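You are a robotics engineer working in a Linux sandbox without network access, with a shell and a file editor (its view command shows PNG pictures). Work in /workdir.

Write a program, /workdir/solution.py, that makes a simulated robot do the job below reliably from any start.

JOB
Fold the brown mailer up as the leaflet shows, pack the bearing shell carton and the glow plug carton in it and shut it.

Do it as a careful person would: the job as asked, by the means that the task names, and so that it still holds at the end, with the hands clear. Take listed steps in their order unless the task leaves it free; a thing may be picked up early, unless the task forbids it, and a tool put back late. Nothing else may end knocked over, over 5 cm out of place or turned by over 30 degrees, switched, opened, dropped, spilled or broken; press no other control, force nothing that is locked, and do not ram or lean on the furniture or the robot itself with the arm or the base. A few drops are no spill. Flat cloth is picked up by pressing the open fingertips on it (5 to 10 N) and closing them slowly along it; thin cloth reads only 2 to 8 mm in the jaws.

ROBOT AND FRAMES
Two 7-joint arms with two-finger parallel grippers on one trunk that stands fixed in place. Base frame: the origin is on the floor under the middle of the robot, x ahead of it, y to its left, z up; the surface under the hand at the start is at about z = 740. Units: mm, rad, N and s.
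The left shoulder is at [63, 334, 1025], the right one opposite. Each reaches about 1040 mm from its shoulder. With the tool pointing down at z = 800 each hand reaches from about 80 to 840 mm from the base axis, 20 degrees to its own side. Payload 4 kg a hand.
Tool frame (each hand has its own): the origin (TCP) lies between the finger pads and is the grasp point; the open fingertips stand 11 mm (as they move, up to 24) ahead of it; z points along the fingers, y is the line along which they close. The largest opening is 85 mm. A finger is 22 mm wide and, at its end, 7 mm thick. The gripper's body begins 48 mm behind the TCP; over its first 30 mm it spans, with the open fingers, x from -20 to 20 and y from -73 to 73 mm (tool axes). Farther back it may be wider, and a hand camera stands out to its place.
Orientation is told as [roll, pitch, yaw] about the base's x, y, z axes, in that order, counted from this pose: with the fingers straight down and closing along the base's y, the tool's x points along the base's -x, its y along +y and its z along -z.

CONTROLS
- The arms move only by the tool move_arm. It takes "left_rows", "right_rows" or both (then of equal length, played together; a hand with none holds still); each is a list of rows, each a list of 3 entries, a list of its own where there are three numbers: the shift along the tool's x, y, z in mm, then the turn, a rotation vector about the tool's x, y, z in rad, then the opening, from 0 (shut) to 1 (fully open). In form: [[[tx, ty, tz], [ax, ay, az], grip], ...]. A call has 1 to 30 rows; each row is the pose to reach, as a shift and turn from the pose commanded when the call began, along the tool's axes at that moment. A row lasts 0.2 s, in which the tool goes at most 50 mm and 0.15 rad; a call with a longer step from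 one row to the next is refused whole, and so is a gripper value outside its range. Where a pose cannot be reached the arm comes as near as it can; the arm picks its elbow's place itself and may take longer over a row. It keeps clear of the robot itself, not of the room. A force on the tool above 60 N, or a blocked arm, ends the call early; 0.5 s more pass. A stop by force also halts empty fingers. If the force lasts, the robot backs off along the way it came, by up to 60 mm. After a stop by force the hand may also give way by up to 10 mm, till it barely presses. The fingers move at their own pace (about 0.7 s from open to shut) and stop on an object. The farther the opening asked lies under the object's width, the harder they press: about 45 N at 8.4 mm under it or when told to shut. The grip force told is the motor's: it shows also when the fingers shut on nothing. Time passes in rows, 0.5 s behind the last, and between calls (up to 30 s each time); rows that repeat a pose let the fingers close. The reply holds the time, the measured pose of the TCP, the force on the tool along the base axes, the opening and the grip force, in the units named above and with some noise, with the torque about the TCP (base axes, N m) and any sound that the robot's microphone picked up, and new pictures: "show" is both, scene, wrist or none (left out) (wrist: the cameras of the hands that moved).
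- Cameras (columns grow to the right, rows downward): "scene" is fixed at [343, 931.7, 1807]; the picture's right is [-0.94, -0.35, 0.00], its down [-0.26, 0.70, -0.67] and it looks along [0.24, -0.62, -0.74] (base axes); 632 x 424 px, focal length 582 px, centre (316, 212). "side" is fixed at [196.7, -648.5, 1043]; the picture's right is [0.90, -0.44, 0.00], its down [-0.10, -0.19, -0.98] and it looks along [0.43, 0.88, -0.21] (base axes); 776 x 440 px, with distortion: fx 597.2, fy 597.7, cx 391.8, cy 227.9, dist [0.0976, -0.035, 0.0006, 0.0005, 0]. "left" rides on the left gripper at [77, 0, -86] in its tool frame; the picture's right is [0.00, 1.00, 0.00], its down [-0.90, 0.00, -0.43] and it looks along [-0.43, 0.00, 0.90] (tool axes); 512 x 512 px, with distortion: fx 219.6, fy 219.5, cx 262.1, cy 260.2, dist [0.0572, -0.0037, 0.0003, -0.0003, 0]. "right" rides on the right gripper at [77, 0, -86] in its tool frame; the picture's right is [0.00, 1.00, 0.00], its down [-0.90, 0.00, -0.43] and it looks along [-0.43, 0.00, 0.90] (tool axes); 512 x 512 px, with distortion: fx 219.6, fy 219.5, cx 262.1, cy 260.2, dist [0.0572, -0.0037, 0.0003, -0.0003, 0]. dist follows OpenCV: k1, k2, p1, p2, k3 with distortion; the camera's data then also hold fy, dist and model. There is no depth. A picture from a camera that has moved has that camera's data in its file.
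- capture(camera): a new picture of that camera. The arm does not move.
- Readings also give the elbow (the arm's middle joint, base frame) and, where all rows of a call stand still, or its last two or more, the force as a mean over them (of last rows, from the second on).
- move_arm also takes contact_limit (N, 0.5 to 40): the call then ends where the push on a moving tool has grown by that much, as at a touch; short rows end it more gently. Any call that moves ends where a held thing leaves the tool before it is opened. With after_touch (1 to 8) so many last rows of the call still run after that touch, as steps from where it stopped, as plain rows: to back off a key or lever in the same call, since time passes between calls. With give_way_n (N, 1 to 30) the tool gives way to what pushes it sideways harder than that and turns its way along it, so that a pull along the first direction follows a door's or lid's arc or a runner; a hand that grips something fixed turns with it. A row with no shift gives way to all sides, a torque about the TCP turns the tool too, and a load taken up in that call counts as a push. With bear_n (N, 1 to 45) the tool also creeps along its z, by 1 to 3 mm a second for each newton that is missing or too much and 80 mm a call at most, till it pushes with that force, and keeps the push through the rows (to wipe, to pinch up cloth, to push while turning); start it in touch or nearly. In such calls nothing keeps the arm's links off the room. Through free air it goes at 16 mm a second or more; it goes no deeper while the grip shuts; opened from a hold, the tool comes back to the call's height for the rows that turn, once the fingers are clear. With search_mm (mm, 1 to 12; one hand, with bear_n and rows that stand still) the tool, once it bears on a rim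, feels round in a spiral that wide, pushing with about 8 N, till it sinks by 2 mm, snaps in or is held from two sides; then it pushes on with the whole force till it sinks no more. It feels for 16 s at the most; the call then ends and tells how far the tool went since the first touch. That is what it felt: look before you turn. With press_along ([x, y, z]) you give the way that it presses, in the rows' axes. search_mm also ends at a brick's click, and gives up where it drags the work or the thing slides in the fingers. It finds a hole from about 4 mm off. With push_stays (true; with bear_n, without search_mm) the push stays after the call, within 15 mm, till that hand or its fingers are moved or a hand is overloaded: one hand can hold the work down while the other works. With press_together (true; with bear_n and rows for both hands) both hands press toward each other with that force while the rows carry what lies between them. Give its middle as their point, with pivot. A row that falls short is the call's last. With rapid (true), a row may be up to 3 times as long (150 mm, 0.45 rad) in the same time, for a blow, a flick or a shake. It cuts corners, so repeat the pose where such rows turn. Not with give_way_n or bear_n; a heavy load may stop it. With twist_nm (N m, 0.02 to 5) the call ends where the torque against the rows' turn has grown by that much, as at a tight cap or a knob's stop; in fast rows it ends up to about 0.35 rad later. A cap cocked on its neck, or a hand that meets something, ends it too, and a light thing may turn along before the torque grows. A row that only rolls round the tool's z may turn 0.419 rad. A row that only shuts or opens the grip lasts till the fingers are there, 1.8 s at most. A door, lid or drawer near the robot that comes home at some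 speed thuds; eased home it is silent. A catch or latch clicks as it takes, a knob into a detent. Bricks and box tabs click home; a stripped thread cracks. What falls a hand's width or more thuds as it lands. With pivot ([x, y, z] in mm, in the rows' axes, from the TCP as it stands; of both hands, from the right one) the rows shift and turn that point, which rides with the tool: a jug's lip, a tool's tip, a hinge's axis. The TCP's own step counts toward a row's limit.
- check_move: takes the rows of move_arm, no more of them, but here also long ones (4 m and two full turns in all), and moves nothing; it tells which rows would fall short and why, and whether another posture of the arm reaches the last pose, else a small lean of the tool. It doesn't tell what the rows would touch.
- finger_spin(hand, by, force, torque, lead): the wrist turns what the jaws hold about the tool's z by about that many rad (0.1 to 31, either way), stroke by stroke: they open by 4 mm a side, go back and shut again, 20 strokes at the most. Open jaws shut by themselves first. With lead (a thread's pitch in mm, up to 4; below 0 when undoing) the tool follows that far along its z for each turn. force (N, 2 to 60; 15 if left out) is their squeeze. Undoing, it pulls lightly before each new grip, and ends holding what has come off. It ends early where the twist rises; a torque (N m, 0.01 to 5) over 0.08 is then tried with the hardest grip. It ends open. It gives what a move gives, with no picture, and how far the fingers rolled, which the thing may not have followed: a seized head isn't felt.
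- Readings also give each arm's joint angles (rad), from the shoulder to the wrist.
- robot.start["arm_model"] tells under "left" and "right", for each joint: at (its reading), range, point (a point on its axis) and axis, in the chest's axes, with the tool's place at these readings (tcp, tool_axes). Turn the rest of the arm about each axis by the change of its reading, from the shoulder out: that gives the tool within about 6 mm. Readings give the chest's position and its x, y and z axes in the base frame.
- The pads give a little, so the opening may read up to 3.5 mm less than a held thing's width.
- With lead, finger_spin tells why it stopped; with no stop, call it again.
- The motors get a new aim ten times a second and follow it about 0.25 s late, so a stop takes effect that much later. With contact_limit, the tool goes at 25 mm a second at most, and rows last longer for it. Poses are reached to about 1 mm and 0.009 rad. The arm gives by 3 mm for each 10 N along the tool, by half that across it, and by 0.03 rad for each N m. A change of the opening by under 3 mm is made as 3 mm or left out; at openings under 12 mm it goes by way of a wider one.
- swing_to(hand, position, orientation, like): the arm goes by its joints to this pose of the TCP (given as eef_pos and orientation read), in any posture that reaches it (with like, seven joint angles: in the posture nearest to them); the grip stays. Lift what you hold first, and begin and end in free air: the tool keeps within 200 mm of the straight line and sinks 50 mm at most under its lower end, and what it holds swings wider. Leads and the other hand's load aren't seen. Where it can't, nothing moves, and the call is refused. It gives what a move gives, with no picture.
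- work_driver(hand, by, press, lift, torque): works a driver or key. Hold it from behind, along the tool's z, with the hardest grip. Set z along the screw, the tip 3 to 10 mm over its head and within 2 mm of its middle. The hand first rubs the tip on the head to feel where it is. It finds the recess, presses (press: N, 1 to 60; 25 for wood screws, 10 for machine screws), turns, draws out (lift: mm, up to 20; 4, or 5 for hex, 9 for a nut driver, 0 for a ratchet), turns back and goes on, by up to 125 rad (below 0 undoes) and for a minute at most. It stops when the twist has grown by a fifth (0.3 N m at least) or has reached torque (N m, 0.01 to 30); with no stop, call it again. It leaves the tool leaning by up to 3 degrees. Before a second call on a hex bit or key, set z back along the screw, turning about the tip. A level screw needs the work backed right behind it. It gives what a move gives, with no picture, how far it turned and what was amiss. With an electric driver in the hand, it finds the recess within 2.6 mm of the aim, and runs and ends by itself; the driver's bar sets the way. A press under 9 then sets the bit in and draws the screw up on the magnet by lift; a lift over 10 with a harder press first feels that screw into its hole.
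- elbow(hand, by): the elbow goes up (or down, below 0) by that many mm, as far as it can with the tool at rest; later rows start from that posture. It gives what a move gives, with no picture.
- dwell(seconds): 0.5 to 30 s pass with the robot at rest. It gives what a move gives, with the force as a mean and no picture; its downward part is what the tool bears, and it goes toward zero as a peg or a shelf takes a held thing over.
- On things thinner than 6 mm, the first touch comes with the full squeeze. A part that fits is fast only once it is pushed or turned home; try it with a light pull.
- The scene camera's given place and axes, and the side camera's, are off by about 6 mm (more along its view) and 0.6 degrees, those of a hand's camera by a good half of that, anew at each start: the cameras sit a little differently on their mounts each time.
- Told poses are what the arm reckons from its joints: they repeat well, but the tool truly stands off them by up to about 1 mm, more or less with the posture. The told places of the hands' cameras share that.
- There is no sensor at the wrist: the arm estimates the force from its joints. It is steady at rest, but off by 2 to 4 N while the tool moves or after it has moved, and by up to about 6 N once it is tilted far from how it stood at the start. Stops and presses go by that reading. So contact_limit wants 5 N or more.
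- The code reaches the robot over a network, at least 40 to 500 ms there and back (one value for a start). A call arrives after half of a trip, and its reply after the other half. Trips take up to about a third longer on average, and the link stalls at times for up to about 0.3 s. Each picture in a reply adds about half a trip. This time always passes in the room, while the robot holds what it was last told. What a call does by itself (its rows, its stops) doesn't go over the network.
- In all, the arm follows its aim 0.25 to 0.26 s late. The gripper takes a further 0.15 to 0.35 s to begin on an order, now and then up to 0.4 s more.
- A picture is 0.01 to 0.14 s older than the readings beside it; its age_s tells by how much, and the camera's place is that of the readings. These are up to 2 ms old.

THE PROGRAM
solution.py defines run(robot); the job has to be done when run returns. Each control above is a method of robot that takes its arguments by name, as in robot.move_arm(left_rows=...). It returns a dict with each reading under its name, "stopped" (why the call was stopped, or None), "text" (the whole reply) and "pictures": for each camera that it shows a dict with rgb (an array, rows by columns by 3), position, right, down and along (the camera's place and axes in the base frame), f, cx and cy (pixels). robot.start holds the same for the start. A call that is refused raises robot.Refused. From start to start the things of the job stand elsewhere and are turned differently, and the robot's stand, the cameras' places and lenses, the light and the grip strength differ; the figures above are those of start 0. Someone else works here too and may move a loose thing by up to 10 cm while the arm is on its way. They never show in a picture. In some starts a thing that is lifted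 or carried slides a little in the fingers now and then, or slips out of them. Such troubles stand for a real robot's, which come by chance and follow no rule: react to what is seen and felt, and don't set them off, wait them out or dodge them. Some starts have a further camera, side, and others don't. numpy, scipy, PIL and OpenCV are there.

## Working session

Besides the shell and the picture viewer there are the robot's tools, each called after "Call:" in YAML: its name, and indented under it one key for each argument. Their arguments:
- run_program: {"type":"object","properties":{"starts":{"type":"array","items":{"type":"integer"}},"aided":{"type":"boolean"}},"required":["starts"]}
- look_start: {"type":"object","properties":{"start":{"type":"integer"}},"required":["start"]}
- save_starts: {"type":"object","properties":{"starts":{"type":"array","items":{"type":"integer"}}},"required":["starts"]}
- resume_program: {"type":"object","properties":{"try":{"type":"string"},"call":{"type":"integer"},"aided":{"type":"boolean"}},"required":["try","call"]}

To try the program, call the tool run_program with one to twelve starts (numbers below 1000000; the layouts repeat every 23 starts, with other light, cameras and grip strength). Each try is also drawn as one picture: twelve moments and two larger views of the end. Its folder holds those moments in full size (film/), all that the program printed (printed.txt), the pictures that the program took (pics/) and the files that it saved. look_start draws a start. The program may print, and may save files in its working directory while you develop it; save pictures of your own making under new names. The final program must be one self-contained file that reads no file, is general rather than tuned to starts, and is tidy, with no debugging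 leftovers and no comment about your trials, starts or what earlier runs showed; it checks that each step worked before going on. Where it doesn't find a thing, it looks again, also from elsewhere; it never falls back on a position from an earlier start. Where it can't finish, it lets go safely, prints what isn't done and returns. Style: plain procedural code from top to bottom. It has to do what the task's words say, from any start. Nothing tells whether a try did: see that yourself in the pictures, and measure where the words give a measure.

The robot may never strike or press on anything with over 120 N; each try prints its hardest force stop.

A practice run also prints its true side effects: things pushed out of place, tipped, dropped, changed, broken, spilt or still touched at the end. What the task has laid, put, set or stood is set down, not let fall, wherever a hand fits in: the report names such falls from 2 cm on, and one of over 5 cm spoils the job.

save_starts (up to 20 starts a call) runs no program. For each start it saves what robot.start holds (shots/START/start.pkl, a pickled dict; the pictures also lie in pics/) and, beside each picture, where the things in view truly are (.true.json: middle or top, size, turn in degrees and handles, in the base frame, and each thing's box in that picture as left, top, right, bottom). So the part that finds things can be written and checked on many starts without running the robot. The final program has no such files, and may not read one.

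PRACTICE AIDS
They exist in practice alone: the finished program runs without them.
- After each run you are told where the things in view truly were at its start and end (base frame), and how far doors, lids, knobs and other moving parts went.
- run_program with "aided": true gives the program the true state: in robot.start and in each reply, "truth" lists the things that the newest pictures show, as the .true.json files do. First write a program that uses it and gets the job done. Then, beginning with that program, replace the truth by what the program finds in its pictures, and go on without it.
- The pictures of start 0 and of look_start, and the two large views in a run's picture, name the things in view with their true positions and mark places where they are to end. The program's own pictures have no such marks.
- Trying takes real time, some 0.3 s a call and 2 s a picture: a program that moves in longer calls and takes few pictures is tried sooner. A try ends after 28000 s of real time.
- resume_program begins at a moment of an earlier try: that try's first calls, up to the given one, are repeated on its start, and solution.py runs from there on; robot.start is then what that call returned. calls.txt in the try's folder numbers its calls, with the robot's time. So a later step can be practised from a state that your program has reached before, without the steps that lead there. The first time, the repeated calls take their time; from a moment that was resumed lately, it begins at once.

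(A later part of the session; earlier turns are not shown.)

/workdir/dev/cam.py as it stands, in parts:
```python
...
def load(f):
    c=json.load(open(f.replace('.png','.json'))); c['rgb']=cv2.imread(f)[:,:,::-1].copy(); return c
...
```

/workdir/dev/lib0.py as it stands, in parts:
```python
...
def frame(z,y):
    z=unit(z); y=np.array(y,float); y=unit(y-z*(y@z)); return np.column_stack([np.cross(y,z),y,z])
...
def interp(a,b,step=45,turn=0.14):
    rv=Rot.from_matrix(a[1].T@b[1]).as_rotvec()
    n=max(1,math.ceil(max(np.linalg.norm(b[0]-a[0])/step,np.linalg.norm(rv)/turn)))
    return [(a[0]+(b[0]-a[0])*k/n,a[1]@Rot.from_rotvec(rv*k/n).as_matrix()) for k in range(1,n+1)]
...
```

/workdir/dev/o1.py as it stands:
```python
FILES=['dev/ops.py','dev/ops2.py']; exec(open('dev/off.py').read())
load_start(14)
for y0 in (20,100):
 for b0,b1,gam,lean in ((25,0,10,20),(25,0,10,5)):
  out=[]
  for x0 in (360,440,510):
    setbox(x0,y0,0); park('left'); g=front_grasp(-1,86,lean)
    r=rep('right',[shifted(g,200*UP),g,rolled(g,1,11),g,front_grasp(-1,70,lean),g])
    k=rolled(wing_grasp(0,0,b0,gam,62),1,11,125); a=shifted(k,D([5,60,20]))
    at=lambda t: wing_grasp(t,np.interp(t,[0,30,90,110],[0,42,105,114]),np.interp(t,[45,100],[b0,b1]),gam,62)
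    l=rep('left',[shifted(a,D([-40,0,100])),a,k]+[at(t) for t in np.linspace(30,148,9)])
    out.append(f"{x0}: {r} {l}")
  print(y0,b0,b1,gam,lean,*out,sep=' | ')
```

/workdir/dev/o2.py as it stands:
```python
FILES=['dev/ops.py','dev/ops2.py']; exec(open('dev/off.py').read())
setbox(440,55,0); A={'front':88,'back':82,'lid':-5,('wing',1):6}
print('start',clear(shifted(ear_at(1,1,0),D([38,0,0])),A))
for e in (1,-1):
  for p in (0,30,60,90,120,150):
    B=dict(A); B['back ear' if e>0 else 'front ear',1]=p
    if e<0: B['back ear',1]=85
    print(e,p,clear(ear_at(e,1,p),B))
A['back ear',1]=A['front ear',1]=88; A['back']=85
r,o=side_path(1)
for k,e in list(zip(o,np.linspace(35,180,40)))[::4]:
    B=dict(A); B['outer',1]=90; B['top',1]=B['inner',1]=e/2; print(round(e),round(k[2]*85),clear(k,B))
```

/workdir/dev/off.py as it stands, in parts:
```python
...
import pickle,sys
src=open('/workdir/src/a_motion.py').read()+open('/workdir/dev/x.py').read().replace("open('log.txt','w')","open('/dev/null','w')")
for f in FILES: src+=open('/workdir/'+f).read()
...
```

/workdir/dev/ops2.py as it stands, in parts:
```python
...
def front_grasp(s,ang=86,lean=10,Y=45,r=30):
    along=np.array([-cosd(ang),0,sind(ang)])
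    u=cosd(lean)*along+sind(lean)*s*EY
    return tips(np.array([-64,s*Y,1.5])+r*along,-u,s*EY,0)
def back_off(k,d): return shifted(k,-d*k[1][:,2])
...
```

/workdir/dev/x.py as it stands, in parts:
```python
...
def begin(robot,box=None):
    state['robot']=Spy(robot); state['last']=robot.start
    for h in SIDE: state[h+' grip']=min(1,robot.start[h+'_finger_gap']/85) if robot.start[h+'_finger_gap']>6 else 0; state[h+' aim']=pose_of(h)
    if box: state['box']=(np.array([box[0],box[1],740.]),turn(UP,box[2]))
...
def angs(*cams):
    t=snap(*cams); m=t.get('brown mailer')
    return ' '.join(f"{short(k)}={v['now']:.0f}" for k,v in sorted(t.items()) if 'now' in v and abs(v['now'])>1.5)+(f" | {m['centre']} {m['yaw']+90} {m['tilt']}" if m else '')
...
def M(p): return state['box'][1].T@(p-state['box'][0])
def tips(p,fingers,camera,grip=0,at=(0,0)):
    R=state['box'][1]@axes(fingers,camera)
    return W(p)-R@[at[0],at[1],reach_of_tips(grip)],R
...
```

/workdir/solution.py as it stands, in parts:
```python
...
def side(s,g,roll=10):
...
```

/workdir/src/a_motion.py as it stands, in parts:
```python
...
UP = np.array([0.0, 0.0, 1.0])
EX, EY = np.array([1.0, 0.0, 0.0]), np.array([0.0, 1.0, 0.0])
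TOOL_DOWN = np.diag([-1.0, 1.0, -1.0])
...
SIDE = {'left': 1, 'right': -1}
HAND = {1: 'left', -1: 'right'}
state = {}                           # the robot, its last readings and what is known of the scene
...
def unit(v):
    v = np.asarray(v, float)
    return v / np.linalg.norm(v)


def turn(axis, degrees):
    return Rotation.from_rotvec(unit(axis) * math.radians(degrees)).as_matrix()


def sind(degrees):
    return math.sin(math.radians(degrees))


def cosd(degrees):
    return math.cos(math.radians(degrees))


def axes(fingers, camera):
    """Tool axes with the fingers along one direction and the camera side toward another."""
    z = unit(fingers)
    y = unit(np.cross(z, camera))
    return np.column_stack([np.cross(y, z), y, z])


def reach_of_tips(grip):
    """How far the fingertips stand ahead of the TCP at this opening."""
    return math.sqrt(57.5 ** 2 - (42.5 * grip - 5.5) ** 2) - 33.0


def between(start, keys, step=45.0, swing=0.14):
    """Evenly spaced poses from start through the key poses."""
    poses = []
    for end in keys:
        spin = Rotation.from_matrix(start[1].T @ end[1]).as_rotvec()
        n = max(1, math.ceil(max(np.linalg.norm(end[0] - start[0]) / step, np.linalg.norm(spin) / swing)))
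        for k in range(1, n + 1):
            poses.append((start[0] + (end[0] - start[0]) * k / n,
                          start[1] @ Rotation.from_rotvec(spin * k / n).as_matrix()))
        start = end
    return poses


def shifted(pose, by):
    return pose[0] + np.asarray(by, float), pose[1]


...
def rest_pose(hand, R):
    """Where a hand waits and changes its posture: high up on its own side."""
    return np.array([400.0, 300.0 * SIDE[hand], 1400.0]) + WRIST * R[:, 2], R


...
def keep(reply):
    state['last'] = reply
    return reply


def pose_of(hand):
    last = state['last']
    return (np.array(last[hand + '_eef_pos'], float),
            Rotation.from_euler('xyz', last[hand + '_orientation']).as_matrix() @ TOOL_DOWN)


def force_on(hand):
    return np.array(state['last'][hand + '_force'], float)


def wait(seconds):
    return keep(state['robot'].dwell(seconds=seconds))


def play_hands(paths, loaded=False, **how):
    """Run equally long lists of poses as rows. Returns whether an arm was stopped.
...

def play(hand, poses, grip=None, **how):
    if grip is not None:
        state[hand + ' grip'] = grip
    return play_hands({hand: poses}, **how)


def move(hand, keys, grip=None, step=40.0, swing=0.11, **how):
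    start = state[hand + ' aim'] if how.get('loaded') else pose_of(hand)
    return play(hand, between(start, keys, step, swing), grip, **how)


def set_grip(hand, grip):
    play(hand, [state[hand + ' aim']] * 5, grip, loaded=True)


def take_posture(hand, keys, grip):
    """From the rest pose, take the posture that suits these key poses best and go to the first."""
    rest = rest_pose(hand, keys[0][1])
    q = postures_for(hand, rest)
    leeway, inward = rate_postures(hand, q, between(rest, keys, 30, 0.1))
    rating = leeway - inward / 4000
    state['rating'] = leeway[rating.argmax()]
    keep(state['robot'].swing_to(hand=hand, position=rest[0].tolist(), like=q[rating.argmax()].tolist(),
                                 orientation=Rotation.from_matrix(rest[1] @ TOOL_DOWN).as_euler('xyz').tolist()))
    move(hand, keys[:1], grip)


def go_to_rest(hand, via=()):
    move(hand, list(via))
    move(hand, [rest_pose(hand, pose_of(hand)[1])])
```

```bash
cd /workdir && cat > dev/e20.py <<'E'
def run(robot):
    begin(robot,(440,55,0)); state['right aim']=front_grasp(-1,88); h='left'
    def say(t): print(t,angs('scene','side'),M(pose_of(h)[0]+24*pose_of(h)[1][:,2]).round(1),force_on(h),force_on('right'),state['last'][h+'_finger_gap'])
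    low=lambda z,l=28: tips([20,99.5,z],[sind(l),0,-cosd(l)],-EX,.13)
    state['left aim']=low(10); state['left grip']=.15
    set_grip('right',.4); move('right',[back_off(pose_of('right'),70)],step=20); say('released')
    move('right',[shifted(pose_of('right'),[0,-150,50])])
    u=unit([-.45,.6,-.6])
    at=lambda X: tips([X,-70,50],u,-EY+UP,0)
    move('right',[shifted(at(110),[0,-150,120])],0); move('right',[at(110)])
    for X in (82,78,75,72,69):
        move('right',[at(X)],step=5,loaded=True); say(X)
    for z in (7,4,1):
        move(h,[low(z)],loaded=True,step=1.5); say(z)
        if force_on(h)[2]>35: break
    move('right',[at(100)],step=5,loaded=True)
    move(h,[low(26)],loaded=True,step=3); say('up')
    set_grip(h,.4); say('open')
E
./mk dev/ops.py dev/ops2.py dev/e20.py; tail -22 runs/035_start14/calls.txt | tr '\n' ';'
```

```text
ok
103 227.9 s move_arm;104 230.1 s move_arm;105 233.3 s move_arm;106 233.3 s capture;107 234.8 s move_arm;108 234.8 s capture;109 236.1 s move_arm;110 236.1 s capture;111 237.1 s move_arm;112 237.2 s capture;113 238.2 s move_arm;114 238.2 s capture;115 239.2 s move_arm;116 239.3 s capture;117 240.3 s move_arm;118 240.4 s capture;119 244.0 s dwell;120 244.0 s capture;121 246.2 s move_arm;122 246.3 s capture;123 248.5 s move_arm;124 248.6 s capture;
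```

Call:
resume_program:
  try: "035_start14"
  call: 113
  aided: true

```text
start 14: the program ran to its end; ended at 269 s after 28 calls; force stops 1, the hardest at 60 N; side effects: spares left inner is still touched; picture: runs/036_start14/film.png
truly, at the start (base frame, mm): brown mailer middle [458.0, 59.0, 741.0], turned -81.0 degrees; bearing shell carton middle [620.0, -166.0, 750.0], turned -162.0 degrees; brown mailer inside top [462.0, 60.0, 743.0], turned -81.0 degrees; glow plug carton middle [434.0, 416.0, 751.0], turned 26.0 degrees; brown mailer right inner wall middle [490.0, -150.0, 741.0], turned to 0.0 degrees (shut 90.0, open 0.0); brown mailer right wall top middle [484.0, -114.0, 741.0], turned to 0.0 degrees (shut 90.0, open 0.0); brown mailer right outer wall middle [479.0, -77.0, 741.0], turned to 0.0 degrees (shut 90.0, open 0.0); brown mailer right back ear middle [573.0, -54.0, 741.0], turned to 0.0 degrees (shut 90.0, open 0.0); brown mailer right front ear middle [382.0, -83.0, 741.0], turned to -0.0 degrees (shut 90.0, open 0.0); brown mailer left inner wall middle [427.0, 268.0, 741.0], turned to 0.0 degrees (shut 90.0, open 0.0); brown mailer left wall top middle [432.0, 232.0, 741.0], turned to 0.0 degrees (shut 90.0, open 0.0); brown mailer left outer wall middle [438.0, 195.0, 741.0], turned to 0.0 degrees (shut 90.0, open 0.0); brown mailer left back ear middle [535.0, 201.0, 741.0], turned to 0.0 degrees (shut 90.0, open 0.0); brown mailer right lid wing middle [669.0, -28.0, 741.0], turned to 0.0 degrees (shut 90.0, open 0.0); brown mailer left front ear middle [344.0, 172.0, 741.0], turned to -0.0 degrees (shut 90.0, open 0.0); brown mailer back wall middle [556.0, 74.0, 741.0], turned to -0.0 degrees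 (shut 90.0, open 0.0)
truly, at the end (base frame, mm): brown mailer middle [441.0, 65.0, 741.0], turned -91.0 degrees; bearing shell carton middle [620.0, -166.0, 750.0], turned -162.0 degrees; brown mailer inside top [445.0, 65.0, 743.0], turned -91.0 degrees; glow plug carton middle [434.0, 416.0, 751.0], turned 26.0 degrees; brown mailer left inner wall middle [442.0, 146.0, 783.0], turned to 85.7 degrees (shut 90.0, open 0.0); brown mailer left outer wall middle [442.0, 168.0, 776.0], turned to 89.6 degrees (shut 90.0, open 0.0); brown mailer left wall top middle [442.0, 165.0, 811.0], turned to 66.8 degrees (shut 90.0, open 0.0); brown mailer left back ear middle [477.0, 164.0, 774.0], turned to 89.6 degrees (shut 90.0, open 0.0); brown mailer left front ear middle [405.0, 165.0, 776.0], turned to 89.5 degrees (shut 90.0, open 0.0); brown mailer right back ear middle [508.0, -64.0, 774.0], turned to -10.6 degrees (shut 90.0, open 0.0); brown mailer right lid wing middle [498.0, -54.0, 873.0], turned to 1.3 degrees (shut 90.0, open 0.0); brown mailer left lid wing middle [498.0, 181.0, 872.0], turned to 8.3 degrees (shut 90.0, open 0.0); brown mailer back wall middle [504.0, 64.0, 776.0], turned to 91.0 degrees (shut 90.0, open 0.0); brown mailer front wall middle [375.0, 65.0, 775.0], turned to 86.7 degrees (shut 90.0, open 0.0); brown mailer lid middle [500.0, 64.0, 872.0], turned to 2.4 degrees (shut 90.0, open 0.0); brown mailer right outer wall middle [440.0, -73.0, 742.0], turned to 0.4 degrees (shut 90.0, open 0.0)
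truly, parts that move: brown mailer right inner wall turns from 90 (shut) to 0 (open) degrees: 0 at the start, 0 to 1.2 on the way, 1.2 at the end; brown mailer right wall top turns from 90 (shut) to 0 (open) degrees: 0 at the start, 0 to 1.2 on the way, 1.2 at the end; brown mailer right outer wall turns from 90 (shut) to 0 (open) degrees: 0 at the start, 0 to 1 on the way, 0.4 at the end; brown mailer right back ear turns from 90 (shut) to 0 (open) degrees: 0 at the start, -10.6 to 0 on the way, -10.6 at the end; brown mailer right front ear turns from 90 (shut) to 0 (open) degrees: -0 at the start, -11.3 to -0 on the way, -11.2 at the end; brown mailer left inner wall turns from 90 (shut) to 0 (open) degrees: 0 at the start, 0 to 122.1 on the way, 85.7 at the end; brown mailer left wall top turns from 90 (shut) to 0 (open) degrees: 0 at the start, 0 to 69.6 on the way, 66.8 at the end; brown mailer left outer wall turns from 90 (shut) to 0 (open) degrees: 0 at the start, 0 to 90.4 on the way, 89.6 at the end
released bw=83 fw=88 lbe=90 lfe=90 liw=107 llw=8 low=90 lwt=70 l=2 rfe=-11 | [441.0, 55.0, 742.0] 0.0 0 [19.5 98.7 13.6] [-1.9  0.3 16.6] [-0.2 -0.8 -2.2] 13.1
82 bw=84 fw=87 lbe=90 lfe=90 liw=108 llw=8 low=90 lwt=69 l=2 rbe=-11 | [440.0, 55.0, 741.0] 0.0 0 [19.2 98.7 14.3] [1.3 1.3 4.6] [ 0.  -0.8  0.8] 13.1
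78 bw=88 fw=87 lbe=90 lfe=90 liw=108 llw=8 low=90 lwt=69 l=2 rbe=-11 | [440.0, 55.0, 741.0] 0.0 0 [19.3 98.7 14.4] [1.1 1.1 4.7] [ 0.7 -1.1 -0.7] 13.1
75 bw=89 fw=87 lbe=90 lfe=90 liw=108 llw=8 low=90 lwt=69 l=2 rbe=-11 | [440.0, 55.0, 741.0] -1.0 0 [19.2 98.5 14.4] [1.2 0.6 4.3] [ 1.1 -1.5 -0.5] 13.1
72 bw=91 fw=87 lbe=90 lfe=90 liw=108 llw=8 low=90 lwt=68 l=2 rbe=-11 | [439.0, 55.0, 741.0] -1.0 0 [19.2 98.7 14.4] [1.2 0.6 4.2] [ 1.6 -2.3 -0.1] 12.8
69 bw=91 fw=87 lbe=90 lfe=90 liw=108 llw=8 low=90 lwt=68 l=2 rbe=-11 | [437.0, 55.0, 742.0] -2.0 0 [19.2 98.6 14.4] [0.9 0.5 4.4] [ 2.8 -1.7  0.3] 12.8
7 bw=91 fw=87 lbe=90 lfe=90 liw=108 llw=8 low=90 lwt=68 l=2 rbe=-11 | [437.0, 55.0, 741.0] -2.0 0 [19.1 98.4 14.1] [0.4 1.6 9.8] [ 2.5 -1.7 -0.1] 12.8
4 bw=91 fw=87 lbe=90 lfe=90 liw=108 llw=8 low=90 lwt=69 l=2 rbe=-11 | [437.0, 55.0, 741.0] -2.0 0 [19.1 98.3 13.5] [-0.8  2.2 16.3] [ 2.7 -1.6 -0.3] 13.1
1 bw=91 fw=87 lbe=90 lfe=90 liw=107 llw=8 low=90 lwt=69 l=2 rbe=-11 | [437.0, 55.0, 742.0] -2.0 0 [19.1 98.3 13.2] [-2.1  3.2 23.8] [ 2.5 -1.  -0.2] 13.1
up bw=91 fw=87 lbe=90 lfe=90 liw=109 llw=8 low=90 lwt=68 l=2 rbe=-11 | [441.0, 56.0, 751.0] -1.0 3 [20.1 98.8 29.4] [ 0.6 -0.5  0.1] [-1.1  0.4  0.3] 13.1
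open bw=91 fw=87 lbe=90 lfe=90 liw=86 llw=8 low=90 lwt=67 l=2 rbe=-11 | [441.0, 65.0, 741.0] -1.0 0 [20.2 98.7 29.5] [ 0.8 -0.8  0.9] [-1.   0.5  0.2] 34.6
```

```bash
cd /workdir && grep -n -i "force on\|60 N" runs/036_start14/log.txt | cut -c1-200; cat > dev/e21.py <<'E'
def run(robot):
    begin(robot,(440,55,0)); state['right aim']=front_grasp(-1,88); h='left'
    def say(t): print(t,angs('scene','side'),M(pose_of(h)[0]+24*pose_of(h)[1][:,2]).round(1),force_on(h),state['last'][h+'_finger_gap'],state['last'][h+'_gripper_force'])
    low=lambda z,l=28: tips([20,99.5,z],[sind(l),0,-cosd(l)],-EX,.13)
    state['left aim']=low(10); state['left grip']=.15
    set_grip(h,.11); wait(1); say('pinch')
    for z in (7,4,1,-2):
        move(h,[low(z)],loaded=True,step=1.5); say(z)
        if force_on(h)[2]>38: break
    set_grip(h,0); wait(1); say('hard')
    set_grip(h,.2); say('loose')
    move(h,[low(26)],loaded=True,step=3); say('up')
    set_grip(h,.4); say('open')
E
./mk dev/ops.py dev/ops2.py dev/e21.py
```

```text
13:#6 move_arm t=248.0 {'right_rows': 5} stops so far: 1, the hardest at 60 N|stopped in row 3 (right hand): the force on the tool passed its limit at 60 N (the readings are from after the stop); the 
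15:#7 move_arm t=254.6 {'right_rows': 30} stops so far: 1, the hardest at 60 N
17:#8 move_arm t=255.8 {'right_rows': 3} stops so far: 1, the hardest at 60 N
20:#10 move_arm t=256.6 {'right_rows': 1} stops so far: 1, the hardest at 60 N
23:#12 move_arm t=257.5 {'right_rows': 1} stops so far: 1, the hardest at 60 N
26:#14 move_arm t=258.4 {'right_rows': 1} stops so far: 1, the hardest at 60 N
29:#16 move_arm t=259.2 {'right_rows': 1} stops so far: 1, the hardest at 60 N
32:#18 move_arm t=260.3 {'left_rows': 2} stops so far: 1, the hardest at 60 N
35:#20 move_arm t=261.3 {'left_rows': 2} stops so far: 1, the hardest at 60 N
38:#22 move_arm t=262.4 {'left_rows': 2} stops so far: 1, the hardest at 60 N
41:#24 move_arm t=264.5 {'right_rows': 7} stops so far: 1, the hardest at 60 N
43:#25 move_arm t=266.9 {'left_rows': 9} stops so far: 1, the hardest at 60 N
46:#27 move_arm t=269.1 {'left_rows': 5} stops so far: 1, the hardest at 60 N
ok
```

Call:
resume_program:
  try: "035_start14"
  call: 113
  aided: true

```text
start 14: the program ran to its end; ended at 258 s after 20 calls; force stops 0; side effects: spares front is still touched; picture: runs/037_start14/film.png
truly, at the start (base frame, mm): brown mailer middle [458.0, 59.0, 741.0], turned -81.0 degrees; bearing shell carton middle [620.0, -166.0, 750.0], turned -162.0 degrees; brown mailer inside top [462.0, 60.0, 743.0], turned -81.0 degrees; glow plug carton middle [434.0, 416.0, 751.0], turned 26.0 degrees; brown mailer right inner wall middle [490.0, -150.0, 741.0], turned to 0.0 degrees (shut 90.0, open 0.0); brown mailer right wall top middle [484.0, -114.0, 741.0], turned to 0.0 degrees (shut 90.0, open 0.0); brown mailer right outer wall middle [479.0, -77.0, 741.0], turned to 0.0 degrees (shut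 90.0, open 0.0); brown mailer right back ear middle [573.0, -54.0, 741.0], turned to 0.0 degrees (shut 90.0, open 0.0); brown mailer right front ear middle [382.0, -83.0, 741.0], turned to -0.0 degrees (shut 90.0, open 0.0); brown mailer left inner wall middle [427.0, 268.0, 741.0], turned to 0.0 degrees (shut 90.0, open 0.0); brown mailer left wall top middle [432.0, 232.0, 741.0], turned to 0.0 degrees (shut 90.0, open 0.0); brown mailer left outer wall middle [438.0, 195.0, 741.0], turned to 0.0 degrees (shut 90.0, open 0.0); brown mailer left back ear middle [535.0, 201.0, 741.0], turned to 0.0 degrees (shut 90.0, open 0.0); brown mailer right lid wing middle [669.0, -28.0, 741.0], turned to 0.0 degrees (shut 90.0, open 0.0); brown mailer left front ear middle [344.0, 172.0, 741.0], turned to -0.0 degrees (shut 90.0, open 0.0); brown mailer back wall middle [556.0, 74.0, 741.0], turned to -0.0 degrees (shut 90.0, open 0.0)
truly, at the end (base frame, mm): brown mailer middle [441.0, 55.0, 742.0], turned -90.0 degrees; bearing shell carton middle [620.0, -166.0, 750.0], turned -162.0 degrees; brown mailer inside top [445.0, 55.0, 743.0], turned -90.0 degrees; glow plug carton middle [434.0, 416.0, 751.0], turned 26.0 degrees; brown mailer left inner wall middle [441.0, 151.0, 776.0], turned to 92.4 degrees (shut 90.0, open 0.0); brown mailer left outer wall middle [441.0, 159.0, 776.0], turned to 89.6 degrees (shut 90.0, open 0.0); brown mailer left wall top middle [441.0, 155.0, 810.0], turned to 87.0 degrees (shut 90.0, open 0.0); brown mailer left back ear middle [477.0, 155.0, 775.0], turned to 89.6 degrees (shut 90.0, open 0.0); brown mailer left front ear middle [405.0, 155.0, 775.0], turned to 89.6 degrees (shut 90.0, open 0.0); brown mailer front wall middle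 [376.0, 55.0, 775.0], turned to 88.2 degrees (shut 90.0, open 0.0); brown mailer right front ear middle [370.0, -73.0, 774.0], turned to -11.2 degrees (shut 90.0, open 0.0); brown mailer left lid wing middle [503.0, 172.0, 873.0], turned to 8.4 degrees (shut 90.0, open 0.0); brown mailer back wall middle [506.0, 55.0, 776.0], turned to 87.9 degrees (shut 90.0, open 0.0); brown mailer right outer wall middle [441.0, -82.0, 742.0], turned to 0.5 degrees (shut 90.0, open 0.0); brown mailer lid middle [507.0, 55.0, 872.0], turned to 2.3 degrees (shut 90.0, open 0.0); brown mailer right wall top middle [441.0, -120.0, 743.0], turned to 1.2 degrees (shut 90.0, open 0.0)
truly, parts that move: brown mailer right inner wall turns from 90 (shut) to 0 (open) degrees: 0 at the start, 0 to 0 on the way, 0 at the end; brown mailer right wall top turns from 90 (shut) to 0 (open) degrees: 0 at the start, 0 to 1.2 on the way, 1.2 at the end; brown mailer right outer wall turns from 90 (shut) to 0 (open) degrees: 0 at the start, 0 to 0.6 on the way, 0.5 at the end; brown mailer right back ear turns from 90 (shut) to 0 (open) degrees: 0 at the start, 0 to 0 on the way, 0 at the end; brown mailer right front ear turns from 90 (shut) to 0 (open) degrees: -0 at the start, -11.2 to -0 on the way, -11.2 at the end; brown mailer left inner wall turns from 90 (shut) to 0 (open) degrees: 0 at the start, 0 to 112.3 on the way, 92.4 at the end; brown mailer left wall top turns from 90 (shut) to 0 (open) degrees: 0 at the start, 0 to 87 on the way, 87 at the end; brown mailer left outer wall turns from 90 (shut) to 0 (open) degrees: 0 at the start, 0 to 90 on the way, 89.6 at the end
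pinch bw=83 fw=88 lbe=90 lfe=90 liw=111 llw=8 low=90 lwt=67 l=2 rfe=-11 | [441.0, 55.0, 742.0] 0.0 0 [19.8 99.5 14. ] [-0.9  0.4 17.9] 10.2 5.8
7 bw=83 fw=88 lbe=90 lfe=90 liw=110 llw=8 low=90 lwt=68 l=2 rfe=-11 | [441.0, 55.0, 742.0] 0.0 0 [19.9 99.4 13.9] [-2.9  1.5 23.8] 10.2 5.5
4 bw=83 fw=88 lbe=90 lfe=90 liw=109 llw=8 low=90 lwt=69 l=2 rfe=-11 | [441.0, 55.0, 742.0] 0.0 0 [20.  99.2 13.6] [-1.9  2.1 28.8] 10.2 5.8
1 bw=83 fw=88 lbe=90 lfe=90 liw=109 llw=8 low=90 lwt=70 l=2 rfe=-11 | [441.0, 55.0, 742.0] 0.0 0 [19.7 99.4 13.2] [-3.5  3.7 35.9] 10.2 6.1
-2 bw=83 fw=88 lbe=90 lfe=90 liw=109 llw=8 low=90 lwt=70 l=2 rfe=-11 | [441.0, 55.0, 742.0] 0.0 0 [19.6 99.2 13. ] [-4.1  5.6 42.5] 10.2 6.4
hard bw=84 fw=88 lbe=90 lfe=90 liw=100 llw=8 low=90 lwt=81 l=2 rfe=-11 | [441.0, 54.0, 742.0] 0.0 0 [20.3 98.6 11.1] [ 2.4  4.8 36.8] 9.6 38.7
loose bw=88 fw=88 lbe=90 lfe=90 liw=99 llw=8 low=90 lwt=81 l=2 rfe=-11 | [441.0, 55.0, 742.0] 0.0 0 [ 20.  100.   11.8] [0.2 1.1 3.5] 17.3 0.1
up bw=88 fw=88 lbe=90 lfe=90 liw=92 llw=8 low=90 lwt=87 l=2 rfe=-11 | [441.0, 55.0, 742.0] 0.0 0 [18.7 99.2 23.5] [1.2 0.2 0.1] 17.3 0.1
open bw=88 fw=88 lbe=90 lfe=90 liw=92 llw=8 low=90 lwt=87 l=2 rfe=-11 | [441.0, 55.0, 742.0] 0.0 0 [18.8 99.2 23.6] [1.3 0.2 0.1] 33.9 0.1
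```

```bash
cd /workdir && grep -n "^#" runs/037_start14/log.txt | grep -v capture | cut -c1-250
```

```text
1:#1 start t=238.2 {'hand': 'both'} 
4:#1 move_arm t=240.1 {'left_rows': 5} 
6:#2 dwell t=241.7 {'seconds': 1} 
10:#4 move_arm t=243.0 {'left_rows': 2} 
13:#6 move_arm t=244.1 {'left_rows': 2} 
16:#8 move_arm t=245.2 {'left_rows': 2} 
19:#10 move_arm t=246.2 {'left_rows': 2} 
22:#12 move_arm t=248.5 {'left_rows': 5} 
24:#13 dwell t=250.1 {'seconds': 1} heard: click, click
28:#15 move_arm t=253.2 {'left_rows': 5} 
31:#17 move_arm t=255.8 {'left_rows': 10} 
34:#19 move_arm t=258.3 {'left_rows': 5} 
```

```bash
cd /workdir
cat >> src/b_mailer.py <<'E'


def to_base(point):
    return state['mailer'][0] + state['mailer'][1] @ np.asarray(point, float)


def along(direction):
    return state['mailer'][1] @ np.asarray(direction, float)


def to_mailer(point):
    return state['mailer'][1].T @ (point - state['mailer'][0])


def slope(degrees):
    """The direction that rises so steeply toward the lid's side."""
    return np.array([cosd(degrees), 0, sind(degrees)])


def tips(point, fingers, camera, grip=0.0, at=(0, 0)):
    """The pose that puts a spot of the fingertips' plane on a point given in the mailer's frame."""
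    R = state['mailer'][1] @ axes(fingers, camera)
    return to_base(point) - R @ [at[0], at[1], reach_of_tips(grip)], R, grip


def finger(point, fingers, camera, toward, gap, skin=0.0):
    """The same for the inner edge of one fingertip, the one toward a direction; skin is counted outward from it."""
    sign = np.sign(axes(fingers, camera)[:, 1] @ toward)
    return tips(point, fingers, camera, gap / 85, (0, sign * (gap / 2 + skin)))


def tipped(pose, s, degrees, Y=160):
    """The pose once the mailer is tipped up on side s, about a line that far out on the other side."""
    Q, foot = turn(along(EX), s * degrees), to_base([0, -s * Y, 0])
    return (foot + Q @ (pose[0] - foot), Q @ pose[1], *pose[2:])
E
python - <<'E'
s=open('/workdir/src/a_motion.py').read()
s=s.replace('''    """Evenly spaced poses from start through the key poses."""''','''    """Evenly spaced poses from start through the key poses; the grip goes along where both ends name one."""''')
s=s.replace('''            poses.append((start[0] + (end[0] - start[0]) * k / n,
                          start[1] @ Rotation.from_rotvec(spin * k / n).as_matrix()))
''','''            poses.append((start[0] + (end[0] - start[0]) * k / n,
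                          start[1] @ Rotation.from_rotvec(spin * k / n).as_matrix(),
                          *[a + (b - a) * k / n for a, b in zip(start[2:] or end[2:], end[2:])]))
''')
s=s.replace('''    return pose[0] + np.asarray(by, float), pose[1]
''','''    return (pose[0] + np.asarray(by, float), *pose[1:])


def drawn_back(pose, by):
    return shifted(pose, -by * pose[1][:, 2])
''')
s=s.replace('''    state['last'] = reply
    return reply
''','''    state['last'] = reply
    state['clicks'] = state.get('clicks', 0) + sum(line.count('click') for line in reply['text'].split('\\n')
                                                   if line.startswith('heard'))
    return reply
''')
s=s.replace('''def play(hand, poses, grip=None, **how):
    if grip is not None:
        state[hand + ' grip'] = grip
    return play_hands({hand: poses}, **how)
''','''def play(hand, poses, grip=None, **how):
    return play_hands({hand: poses if grip is None else [(*pose[:2], grip) for pose in poses]}, **how)
''')
s=s.replace('''def take_posture(hand, keys, grip):''','''def take_posture(hand, keys):''').replace("    move(hand, keys[:1], grip)\n","    move(hand, keys[:1])\n")
s=s.replace('''def go_to_rest(hand, via=()):
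    move(hand, list(via))
    move(hand, [rest_pose(hand, pose_of(hand)[1])])''','''def go_to_rest(hand, *ways):
    """Leave by these shifts, one after the other, and go to the rest pose."""
    for way in ways:
        move(hand, [shifted(pose_of(hand), way)], step=25)
    move(hand, [rest_pose(hand, pose_of(hand)[1])])''')
open('/workdir/src/a_motion.py','w').write(s)
E
cat > src/e_folds.py <<'E'


# ---------------------------------------------------------------- holding the mailer

def front_grasp(s, angle=88, depth=30):
    """Fingers of the hand of side s shut on the front wall, which stands at that angle."""
    wall = slope(180 - angle)
    return tips(np.array([-64, s * 45, 1.5]) + depth * wall, -(cosd(10) * wall + sind(10) * s * EY), s * EY)


def take_front_wall(s, depth=30, then=()):
    hand = HAND[s]
    state['hold'] = grasp = front_grasp(s, state['angles']['front'], depth)
    above = (*drawn_back(grasp, 95 - depth)[:2], 0.5)
    take_posture(hand, [shifted(above, 150 * UP), above, grasp, *then])
    move(hand, [above])
    move(hand, [grasp], 0.5, step=15)
    set_grip(hand, 0)


def release(s):
    """Open the holding hand and take it away."""
    hand = HAND[s]
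    set_grip(hand, 0.4)
    go_to_rest(hand, -70 * pose_of(hand)[1][:, 2], 130 * UP)


def press(hand, pose, newtons, drag=(0, 0, 0)):
    """Set the fingertips down and keep pressing; drag is a sideways preload on what they press."""
    move(hand, [shifted(pose, 10 * UP)])
    move(hand, [shifted(pose, -8 * UP)], step=5, contact_limit=6)
    idle = force_on(hand)
    how = dict(bear_n=newtons + idle[2], push_stays=True, press_along=(pose[1].T @ -UP).tolist())
    play(hand, [pose_of(hand)] * 7, **how)
    for _ in range(3):
        miss = (along(drag) + force_on(hand) - idle) * [1, 1, 0]
        if np.linalg.norm(miss) < 2.5:
            break
        play(hand, [shifted(pose_of(hand), miss * k / 8) for k in (1, 2, 3, 4, 4)], **how)


# ---------------------------------------------------------------- walls and ears

def wing_grasp(back, lid, bend=25.0, sink=0.0):
    """Left fingers shut on the left wing, with back wall and lid at these slopes and the wing bent in."""
    wing = cosd(bend) * EY + sind(bend) * slope(lid + 90)
    point = np.array([64, 92, 1.5 - sink]) + 68 * slope(back) + 62 * slope(lid) + 12 * wing
    return tips(point, -(sind(10) * slope(lid) + cosd(10) * wing), slope(lid))


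def fold_back_wall():
    """The right hand tips the blank up, the left takes the lid by its wing and leads the wall over."""
    def over(back):
        return wing_grasp(back, np.interp(back, [0, 30, 90, 110], [0, 42, 105, 114]) + max(0, back - 140) * 0.3,
                          np.interp(back, [45, 100], [25, 0]), np.interp(back, [100, 145], [0, 7]))

    hold = front_grasp(-1, 86)
    move('right', [tipped(hold, 1, 11)], loaded=True, step=6, swing=0.03)
    grasp = tipped(wing_grasp(0, 0), 1, 11, 125)
    beside = (*shifted(grasp, along([5, 60, 20]))[:2], 0.6)
    take_posture('left', [shifted(beside, along([-40, 0, 100])), beside, grasp, *map(over, np.linspace(30, 154, 9))])
    move('left', [beside])
    move('left', [grasp], 0.6, step=12)
    set_grip('left', 0)
    parts = np.linspace(0, 1, 16)[1:]
    play_hands({'right': [tipped(hold, 1, 11 * (1 - k)) for k in parts],
                'left': [tipped(wing_grasp(30 * k, 42 * k), 1, 11 * (1 - k), 125) for k in parts]}, loaded=True)
    slopes = np.linspace(30, 154, 31)[1:]
    play_hands({'right': [front_grasp(-1, np.interp(back, [90, 125], [86, 70])) for back in slopes],
                'left': [over(back) for back in slopes]}, loaded=True)
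    wait(6)
    move('left', [wing_grasp(125, 112, 0), wing_grasp(100, 113, 0), wing_grasp(84, 116, 0)],
         loaded=True, step=8, swing=0.06)
    wait(3)
    move('left', [wing_grasp(88, 90, 0)], loaded=True, step=8, swing=0.06)
    move('right', [front_grasp(-1)], loaded=True, swing=0.05)
    release(1)


def behind_ear(end, s, angle):
    """Shut fingers against the outside of an ear that is bent that far; end is 1 at the back and -1 at the front."""
    ear = np.array([-end * sind(angle), s * cosd(angle), 0])
    outward = np.array([end * cosd(angle), s * sind(angle), 0])
    fingers = -unit([np.interp(angle, [60, 140], [0, -0.36]) if end > 0 else 0.1, s * 0.62, 0.76])
    half = 1.5 + np.abs(outward @ axes(fingers, s * EY)) @ [11, 7, 0]
    return tips(np.array([end * 64, s * 99.5, 24]) + 46 * ear + half * outward, fingers, s * EY)


def fold_ear(end, s):
    """Sweep an ear well past its place and hold it there, so that it springs back to about square."""
    hand = HAND[s]
    start = shifted(behind_ear(end, s, 0), along([end * 38, 0, 0]))
    sweep = [behind_ear(end, s, angle) for angle in np.linspace(0, 152 if end > 0 else 146, 12)]
    take_posture(hand, [shifted(start, along([0, s * 100, 130])), start, *sweep])
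    move(hand, [start])
    move(hand, sweep, step=12)
    wait(5)
    move(hand, [behind_ear(end, s, angle) for angle in (125, 100, 80)], step=20)
    go_to_rest(hand, along([0, s * 30, 10]), along([0, s * 90, 120]))


# ---------------------------------------------------------------- side walls

def on_side(s, Y, z, lean, gap, skin):
    return finger([-10, s * Y, z], [0, -s * sind(lean), -cosd(lean)], -EX, -s * EY, gap, skin)


def rolling_over(s, bend):
    """The inner finger on the inner wall, which is bent that far from upright; the other backs the outer wall."""
    r, top = np.interp(bend, [35, 70, 110, 180], [48, 30, 30, 46]), min(0.75 * bend, 80)
    Y = 103 - 7 * sind(top) - r * sind(bend) + 1.5 * cosd(bend)
    z = 69.5 + 7 * cosd(top) + r * cosd(bend) + 1.5 * sind(bend)
    lean, skin = np.interp(bend, [70, 160], [30, 0]), np.interp(bend, [50, 70], [7, 0])
    gap = (104.5 + np.interp(bend, [55, 110, 160], [14, 3, 0.5]) - Y) / cosd(lean) - skin
    return on_side(s, Y, z, lean, np.interp(bend, [35, 55], [55, gap]), skin)


def astride_side(s, z):
    """Fingers on both faces of a side wall, slanted so that the palm can reach its top."""
    return tips([20, s * 99.5, z], [sind(28), 0, -cosd(28)], -EX, 0.15)


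def fold_side(s):
    """Hook a finger under the tipped-up side, raise it, roll it over the ears and press the tabs home."""
    hand, holder = HAND[s], HAND[-s]
    hook = tipped(on_side(s, 225, -26, 55, 0, 7), s, 10)
    beside = shifted(hook, along([0, s * 45, 10]))
    rising = [on_side(s, 103 + 122 * cosd(a), 1.5 + 122 * sind(a), np.interp(a, [20, 90], [45, 30]),
                      np.interp(a, [30, 85], [0, 55]), 7) for a in np.linspace(24, 102, 27)]
    rolling = [rolling_over(s, bend) for bend in np.linspace(35, 176, 40)]
    take_posture(hand, [shifted(beside, 150 * UP), beside, hook, *rising[::6], *rolling[::6], astride_side(s, 12)])
    move(holder, [tipped(front_grasp(-s), s, 10)], loaded=True, step=6, swing=0.03)
    move(hand, [beside])
    move(hand, [hook, rising[0]], step=11)
    move(holder, [front_grasp(-s)], loaded=True, step=6, swing=0.03)
    play(hand, rising + rolling[:13], loaded=True); say('rolling')
    play(hand, rolling[13:26], loaded=True); say('rolling')
    play(hand, rolling[26:], loaded=True); say('rolled')
    move(hand, [astride_side(s, 24)], loaded=True, step=5, swing=0.04)
    state['clicks'] = 0
    for depth in (0, -3, -3):
        move(hand, [astride_side(s, depth)], loaded=True, step=2.5); say('pressed')
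        set_grip(hand, 0)
        wait(2); say('pinched %d' % state['clicks'])
        set_grip(hand, 0.2)
        move(hand, [astride_side(s, 20)], 0.2, loaded=True, step=5)
        if state['clicks'] >= 2:
            break
    release(s)


# ---------------------------------------------------------------- the lid

def on_lid(lid, out):
    """The point that far out on the lid's centre line when the lid has that slope."""
    return np.array([64, 0, 1.5]) + 68 * slope(state['angles']['back']) + out * slope(lid)


def lid_slope():
    return state['angles']['back'] + state['angles']['lid']


def crease_flap(s):
    """Take the tuck flap by its side edge and bend it in."""
    hand, lid, bent = HAND[s], lid_slope(), state['angles']['flap']

    def grasp(angle):
        flap = slope(lid + angle)
        return tips(on_lid(lid, 123) + 26 * flap + s * 60 * EY, -(cosd(25) * s * EY + sind(25) * flap), flap)

    beside = (*drawn_back(grasp(bent), 70)[:2], 0.7)
    bending = [grasp(angle) for angle in np.linspace(bent, 102, 8)]
    take_posture(hand, [shifted(beside, 80 * UP), beside, *bending])
    move(hand, [beside])
    move(hand, bending[:1], 0.7, step=15)
    set_grip(hand, 0); say('took flap')
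    move(hand, bending, loaded=True, step=10)
    wait(4); say('bent')
    move(hand, [grasp(80), grasp(60)], loaded=True, step=10)
    release(s)


def on_wing(s, lid, angle):
    """The front finger on the outside of a wing that is bent that far; the other comes to lie behind the lid."""
    lid += np.interp(angle, [-20, 10, 50, 90], [0, 12, 10, 0])
    inward = slope(lid + 90)
    out, off = 42 * sind(angle) - 1.5 * cosd(angle), 42 * cosd(angle) + 1.5 * sind(angle)
    skin = np.interp(angle, [80, 100], [7, 0])
    gap = np.interp(angle, [20, 80, 105, 140], [20, 50, out + 14, out + 1.5])
    point = on_lid(lid, 55) + s * (91.5 + off) * EY + out * inward
    R = axes(-(cosd(25) * s * EY + sind(25) * slope(lid)), slope(lid))
    return finger(point - 11 * R[:, 0] * 0.0, R[:, 2], R[:, 0], inward, gap, skin)


def fold_wing(s):
    """Roll a wing over with the open fingers and pinch it toward the lid, so that it springs back to square."""
    hand, lid = HAND[s], lid_slope()
    start = shifted(on_wing(s, lid, -20), along([12, 0, 0]))
    rolling = [on_wing(s, lid, angle) for angle in np.linspace(-20, 160, 37)]
    take_posture(hand, [shifted(start, along([0, s * 70, 100])), shifted(start, along([0, s * 40, 0])), *rolling[::6]])
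    move(hand, [shifted(start, along([0, s * 40, 0])), start], step=20)
    move(hand, rolling[:1], step=8)
    for k in range(1, 37, 9):
        play(hand, rolling[k:k + 9], loaded=True); say('wing')
    wait(6); say('held')
    move(hand, [on_wing(s, lid, angle) for angle in (140, 120, 105, 90)], loaded=True, step=10)
    go_to_rest(hand, along([0, s * 50, 25]), along([0, s * 30, 120]))


def press_side_wall(s):
    """Hold the mailer down with two fingertips on the outer edge of a side wall, clear of the lid's way."""
    hand = HAND[s]
    pose = tips([0, s * 104.5, 71], [0, -s * sind(20), -cosd(20)], s * EY, 1.0, (-4, 0))
    take_posture(hand, [shifted(pose, along([0, s * 40, 200])), shifted(pose, along([0, s * 15, 40])), pose])
    move(hand, [shifted(pose, along([0, s * 15, 40]))])
    press(hand, pose, 30)


def on_flap(s, lid, flap, gap=60.0):
    """The front finger on the outside of the tuck flap, the other over the lid."""
    point = on_lid(lid, 123) + 33 * slope(lid + flap) + 1.5 * slope(lid + flap - 90) - s * 10 * EY
    return finger(point, [sind(15), 0, -cosd(15)], s * EY, -EX, gap)


def shut_lid(s):
    """Lead the lid down by its flap, tuck the flap behind the front wall and press the lid home."""
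    hand, lid, bent = HAND[s], lid_slope(), state['angles']['flap']
    leading = [on_flap(s, a, np.interp(a, [lid, lid + 15, 135, 146, 152, 160], [bent, bent + 15, 85, 110, 110, 106]))
               for a in np.linspace(lid, 160, 36)]
    home = finger([-72, -s * 10, 0], [sind(15), 0, -cosd(15)], s * EY, -EX, 80)
    take_posture(hand, [shifted(leading[0], 100 * UP), *leading[::7]])
    move(hand, [shifted(leading[0], 20 * UP)])
    move(hand, leading[:1], step=6)
    for k in range(0, 36, 6):
        play(hand, leading[k:k + 6], loaded=True); say('lead')
    move(hand, [shifted(home, 80 * UP)], loaded=True, step=4); say('off')
    move(hand, [shifted(home, 46 * UP)], loaded=True, step=3, contact_limit=25); say('home')
    wait(4)
    move(hand, [shifted(pose_of(hand), 30 * UP)], step=10); say('free')
    go_to_rest(hand, 100 * UP)
E
cat > dev/x.py <<'E'

# ---------------------------------------------------------------- experiment aids
LOG=open('log.txt','w'); T={}; CNT=[0]
def log(*a): print(*a,file=LOG,flush=True)
STD=('t:','left_','right_','chest ','left joints allow','right joints allow')
class Spy:
    def __init__(s,r): s.r=r; s.start=r.start; s.Refused=r.Refused; s.note(r.start,'start',{'hand':'both'}); CNT[0]=0
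    def note(s,r,n,k):
        CNT[0]+=1
        for t in r.get('truth') or []: t['seen']=CNT[0]; T[t['name'].replace('brown mailer ','')]=t
        hs=[h for h in('left','right') if h+'_rows' in k or k.get('hand') in(h,'both') or n=='dwell']
        if hs: state['dev hands']=hs
        txt='|'.join(l for l in r['text'].split('\n') if not l.startswith(STD) and not l.startswith('stops so far'))[:260]
        log(f"#{CNT[0]} {n} t={r.get('t')}",{a:(len(b) if 'rows' in a else np.round(b,2).tolist() if isinstance(b,list) else b) for a,b in k.items() if a not in('position','orientation')},txt)
        if 'out of reach' in txt or 'heard' in txt or 'leant' in txt or 'passed its limit' in txt or 'block' in txt: print('!',CNT[0],txt[:130])
        if n=='swing_to':
            log('rating',state.get('rating'))
            if state.get('rating',1)<.1: print('! rating',CNT[0],k['hand'],round(state['rating'],2))
        for h in hs:
            if 't' in r:
                p=np.array(r[h+'_eef_pos']); R=Rotation.from_euler('xyz',r[h+'_orientation']).as_matrix()@TOOL_DOWN
                tp=p+R[:,2]*reach_of_tips(min(1,r[h+'_finger_gap']/85)); f=np.array(r[h+'_force'])
                if 'mailer' in state: tp=to_mailer(tp); f=state['mailer'][1].T@f
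                log('    ',h[0],'tip',tp.round(1).tolist(),'F',f.round(1).tolist(),'gap',r[h+'_finger_gap'],'q',np.round(r[h+'_joint angles'],2).tolist())
        return r
    def __getattr__(s,n):
        f=getattr(s.r,n)
        return lambda **k: s.note(f(**k),n,k)
def setbox(x,y,a): state['mailer']=(np.array([x,y,740.]),turn(UP,a))
def dev_begin(robot,box=None,**angles):
    state['robot']=Spy(robot); state['last']=robot.start; state['angles']={'front':86,'back':88,'lid':2,'flap':0,**angles}
    for h in SIDE: state[h+' grip']=min(1,robot.start[h+'_finger_gap']/85) if robot.start[h+'_finger_gap']>6 else 0; state[h+' aim']=pose_of(h)
    if box: setbox(*box)
def snap(*cams):
    n=CNT[0]
    for c in cams or ('scene',): state['robot'].capture(camera=c)
    return {k:t for k,t in T.items() if t['seen']>n}
NAMES={'front wall':'front','back wall':'back','lid':'lid','tuck flap':'flap'}
for _s,_n in HAND.items(): NAMES.update({f'{_n} {a}':(b,_s) for a,b in (('front ear',)*2,('back ear',)*2,('outer wall','outer'),('wall top','top'),('inner wall','inner'),('lid wing','wing'))})
def true_look(*cams):
    t=snap(*cams); m=T['brown mailer']; setbox(*m['centre'][:2],m['yaw']+90)
    for k,v in t.items():
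        if k in NAMES: state['angles'][NAMES[k]]=v['now']
def short(k): return ''.join(w[0] for w in k.split())
SAID={}
def say(what,*cams):
    hs=state.get('dev hands',[]); t=snap(*cams); m=t.get('brown mailer'); out=[]
    for k,v in sorted(t.items()):
        if 'now' in v and abs(v['now']-SAID.get(k,0))>1.5: out.append(f"{short(k)}={v['now']:.0f}"); SAID[k]=v['now']
    print(what,f'#{CNT[0]}',' '.join(out),f"| {m['centre'][0]:.0f} {m['centre'][1]:.0f} {m['yaw']+90:.0f} t{m['tilt']}" if m else '',*[f"{h[0]}{force_on(h).round().astype(int).tolist()} g{state['last'][h+'_finger_gap']}" for h in hs])
E
cat > mk <<'E'
#!/bin/bash
cd /workdir; cat src/[a-y]_*.py dev/x.py "$@" > solution.py && python -m py_compile solution.py && echo ok
E
mkdir -p dev/old && mv dev/e[0-9]*.py dev/ops*.py dev/lib0.py dev/o1.py dev/o2.py dev/old/
cat > dev/e1.py <<'E'
def run(robot):
    dev_begin(robot,(440,55,0)); state['right aim']=front_grasp(-1,86)[:2]
    fold_back_wall(); say('back')
    fold_ear(1,1); fold_ear(-1,1); say('ears')
    release(-1); true_look(); take_front_wall(1); move('left',[front_grasp(1)],loaded=True); say('swapped')
    fold_ear(1,-1); fold_ear(-1,-1); say('ears')
    fold_side(-1); say('side')
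    release(1); true_look(); take_front_wall(-1); move('right',[front_grasp(-1)],loaded=True); say('swapped')
    fold_side(1); say('side')
    release(-1); say('done')
E
./mk dev/e1.py; python -c "
import json;print(sorted(t['name'] for t in json.load(open('/workdir/shots/14/pics/000_scene.true.json'))))" 2>&1 | cut -c1-900
```

```text
ok
Traceback (most recent call last):
  File "<string>", line 2, in <module>
    import json;print(sorted(t['name'] for t in json.load(open('/workdir/shots/14/pics/000_scene.true.json'))))
                      ~~~~~~^^^^^^^^^^^^^^^^^^^^^^^^^^^^^^^^^^^^^^^^^^^^^^^^^^^^^^^^^^^^^^^^^^^^^^^^^^^^^^^^^^
  File "<string>", line 2, in <genexpr>
    import json;print(sorted(t['name'] for t in json.load(open('/workdir/shots/14/pics/000_scene.true.json'))))
                             ~^^^^^^^^
TypeError: string indices must be integers, not 'str'
```

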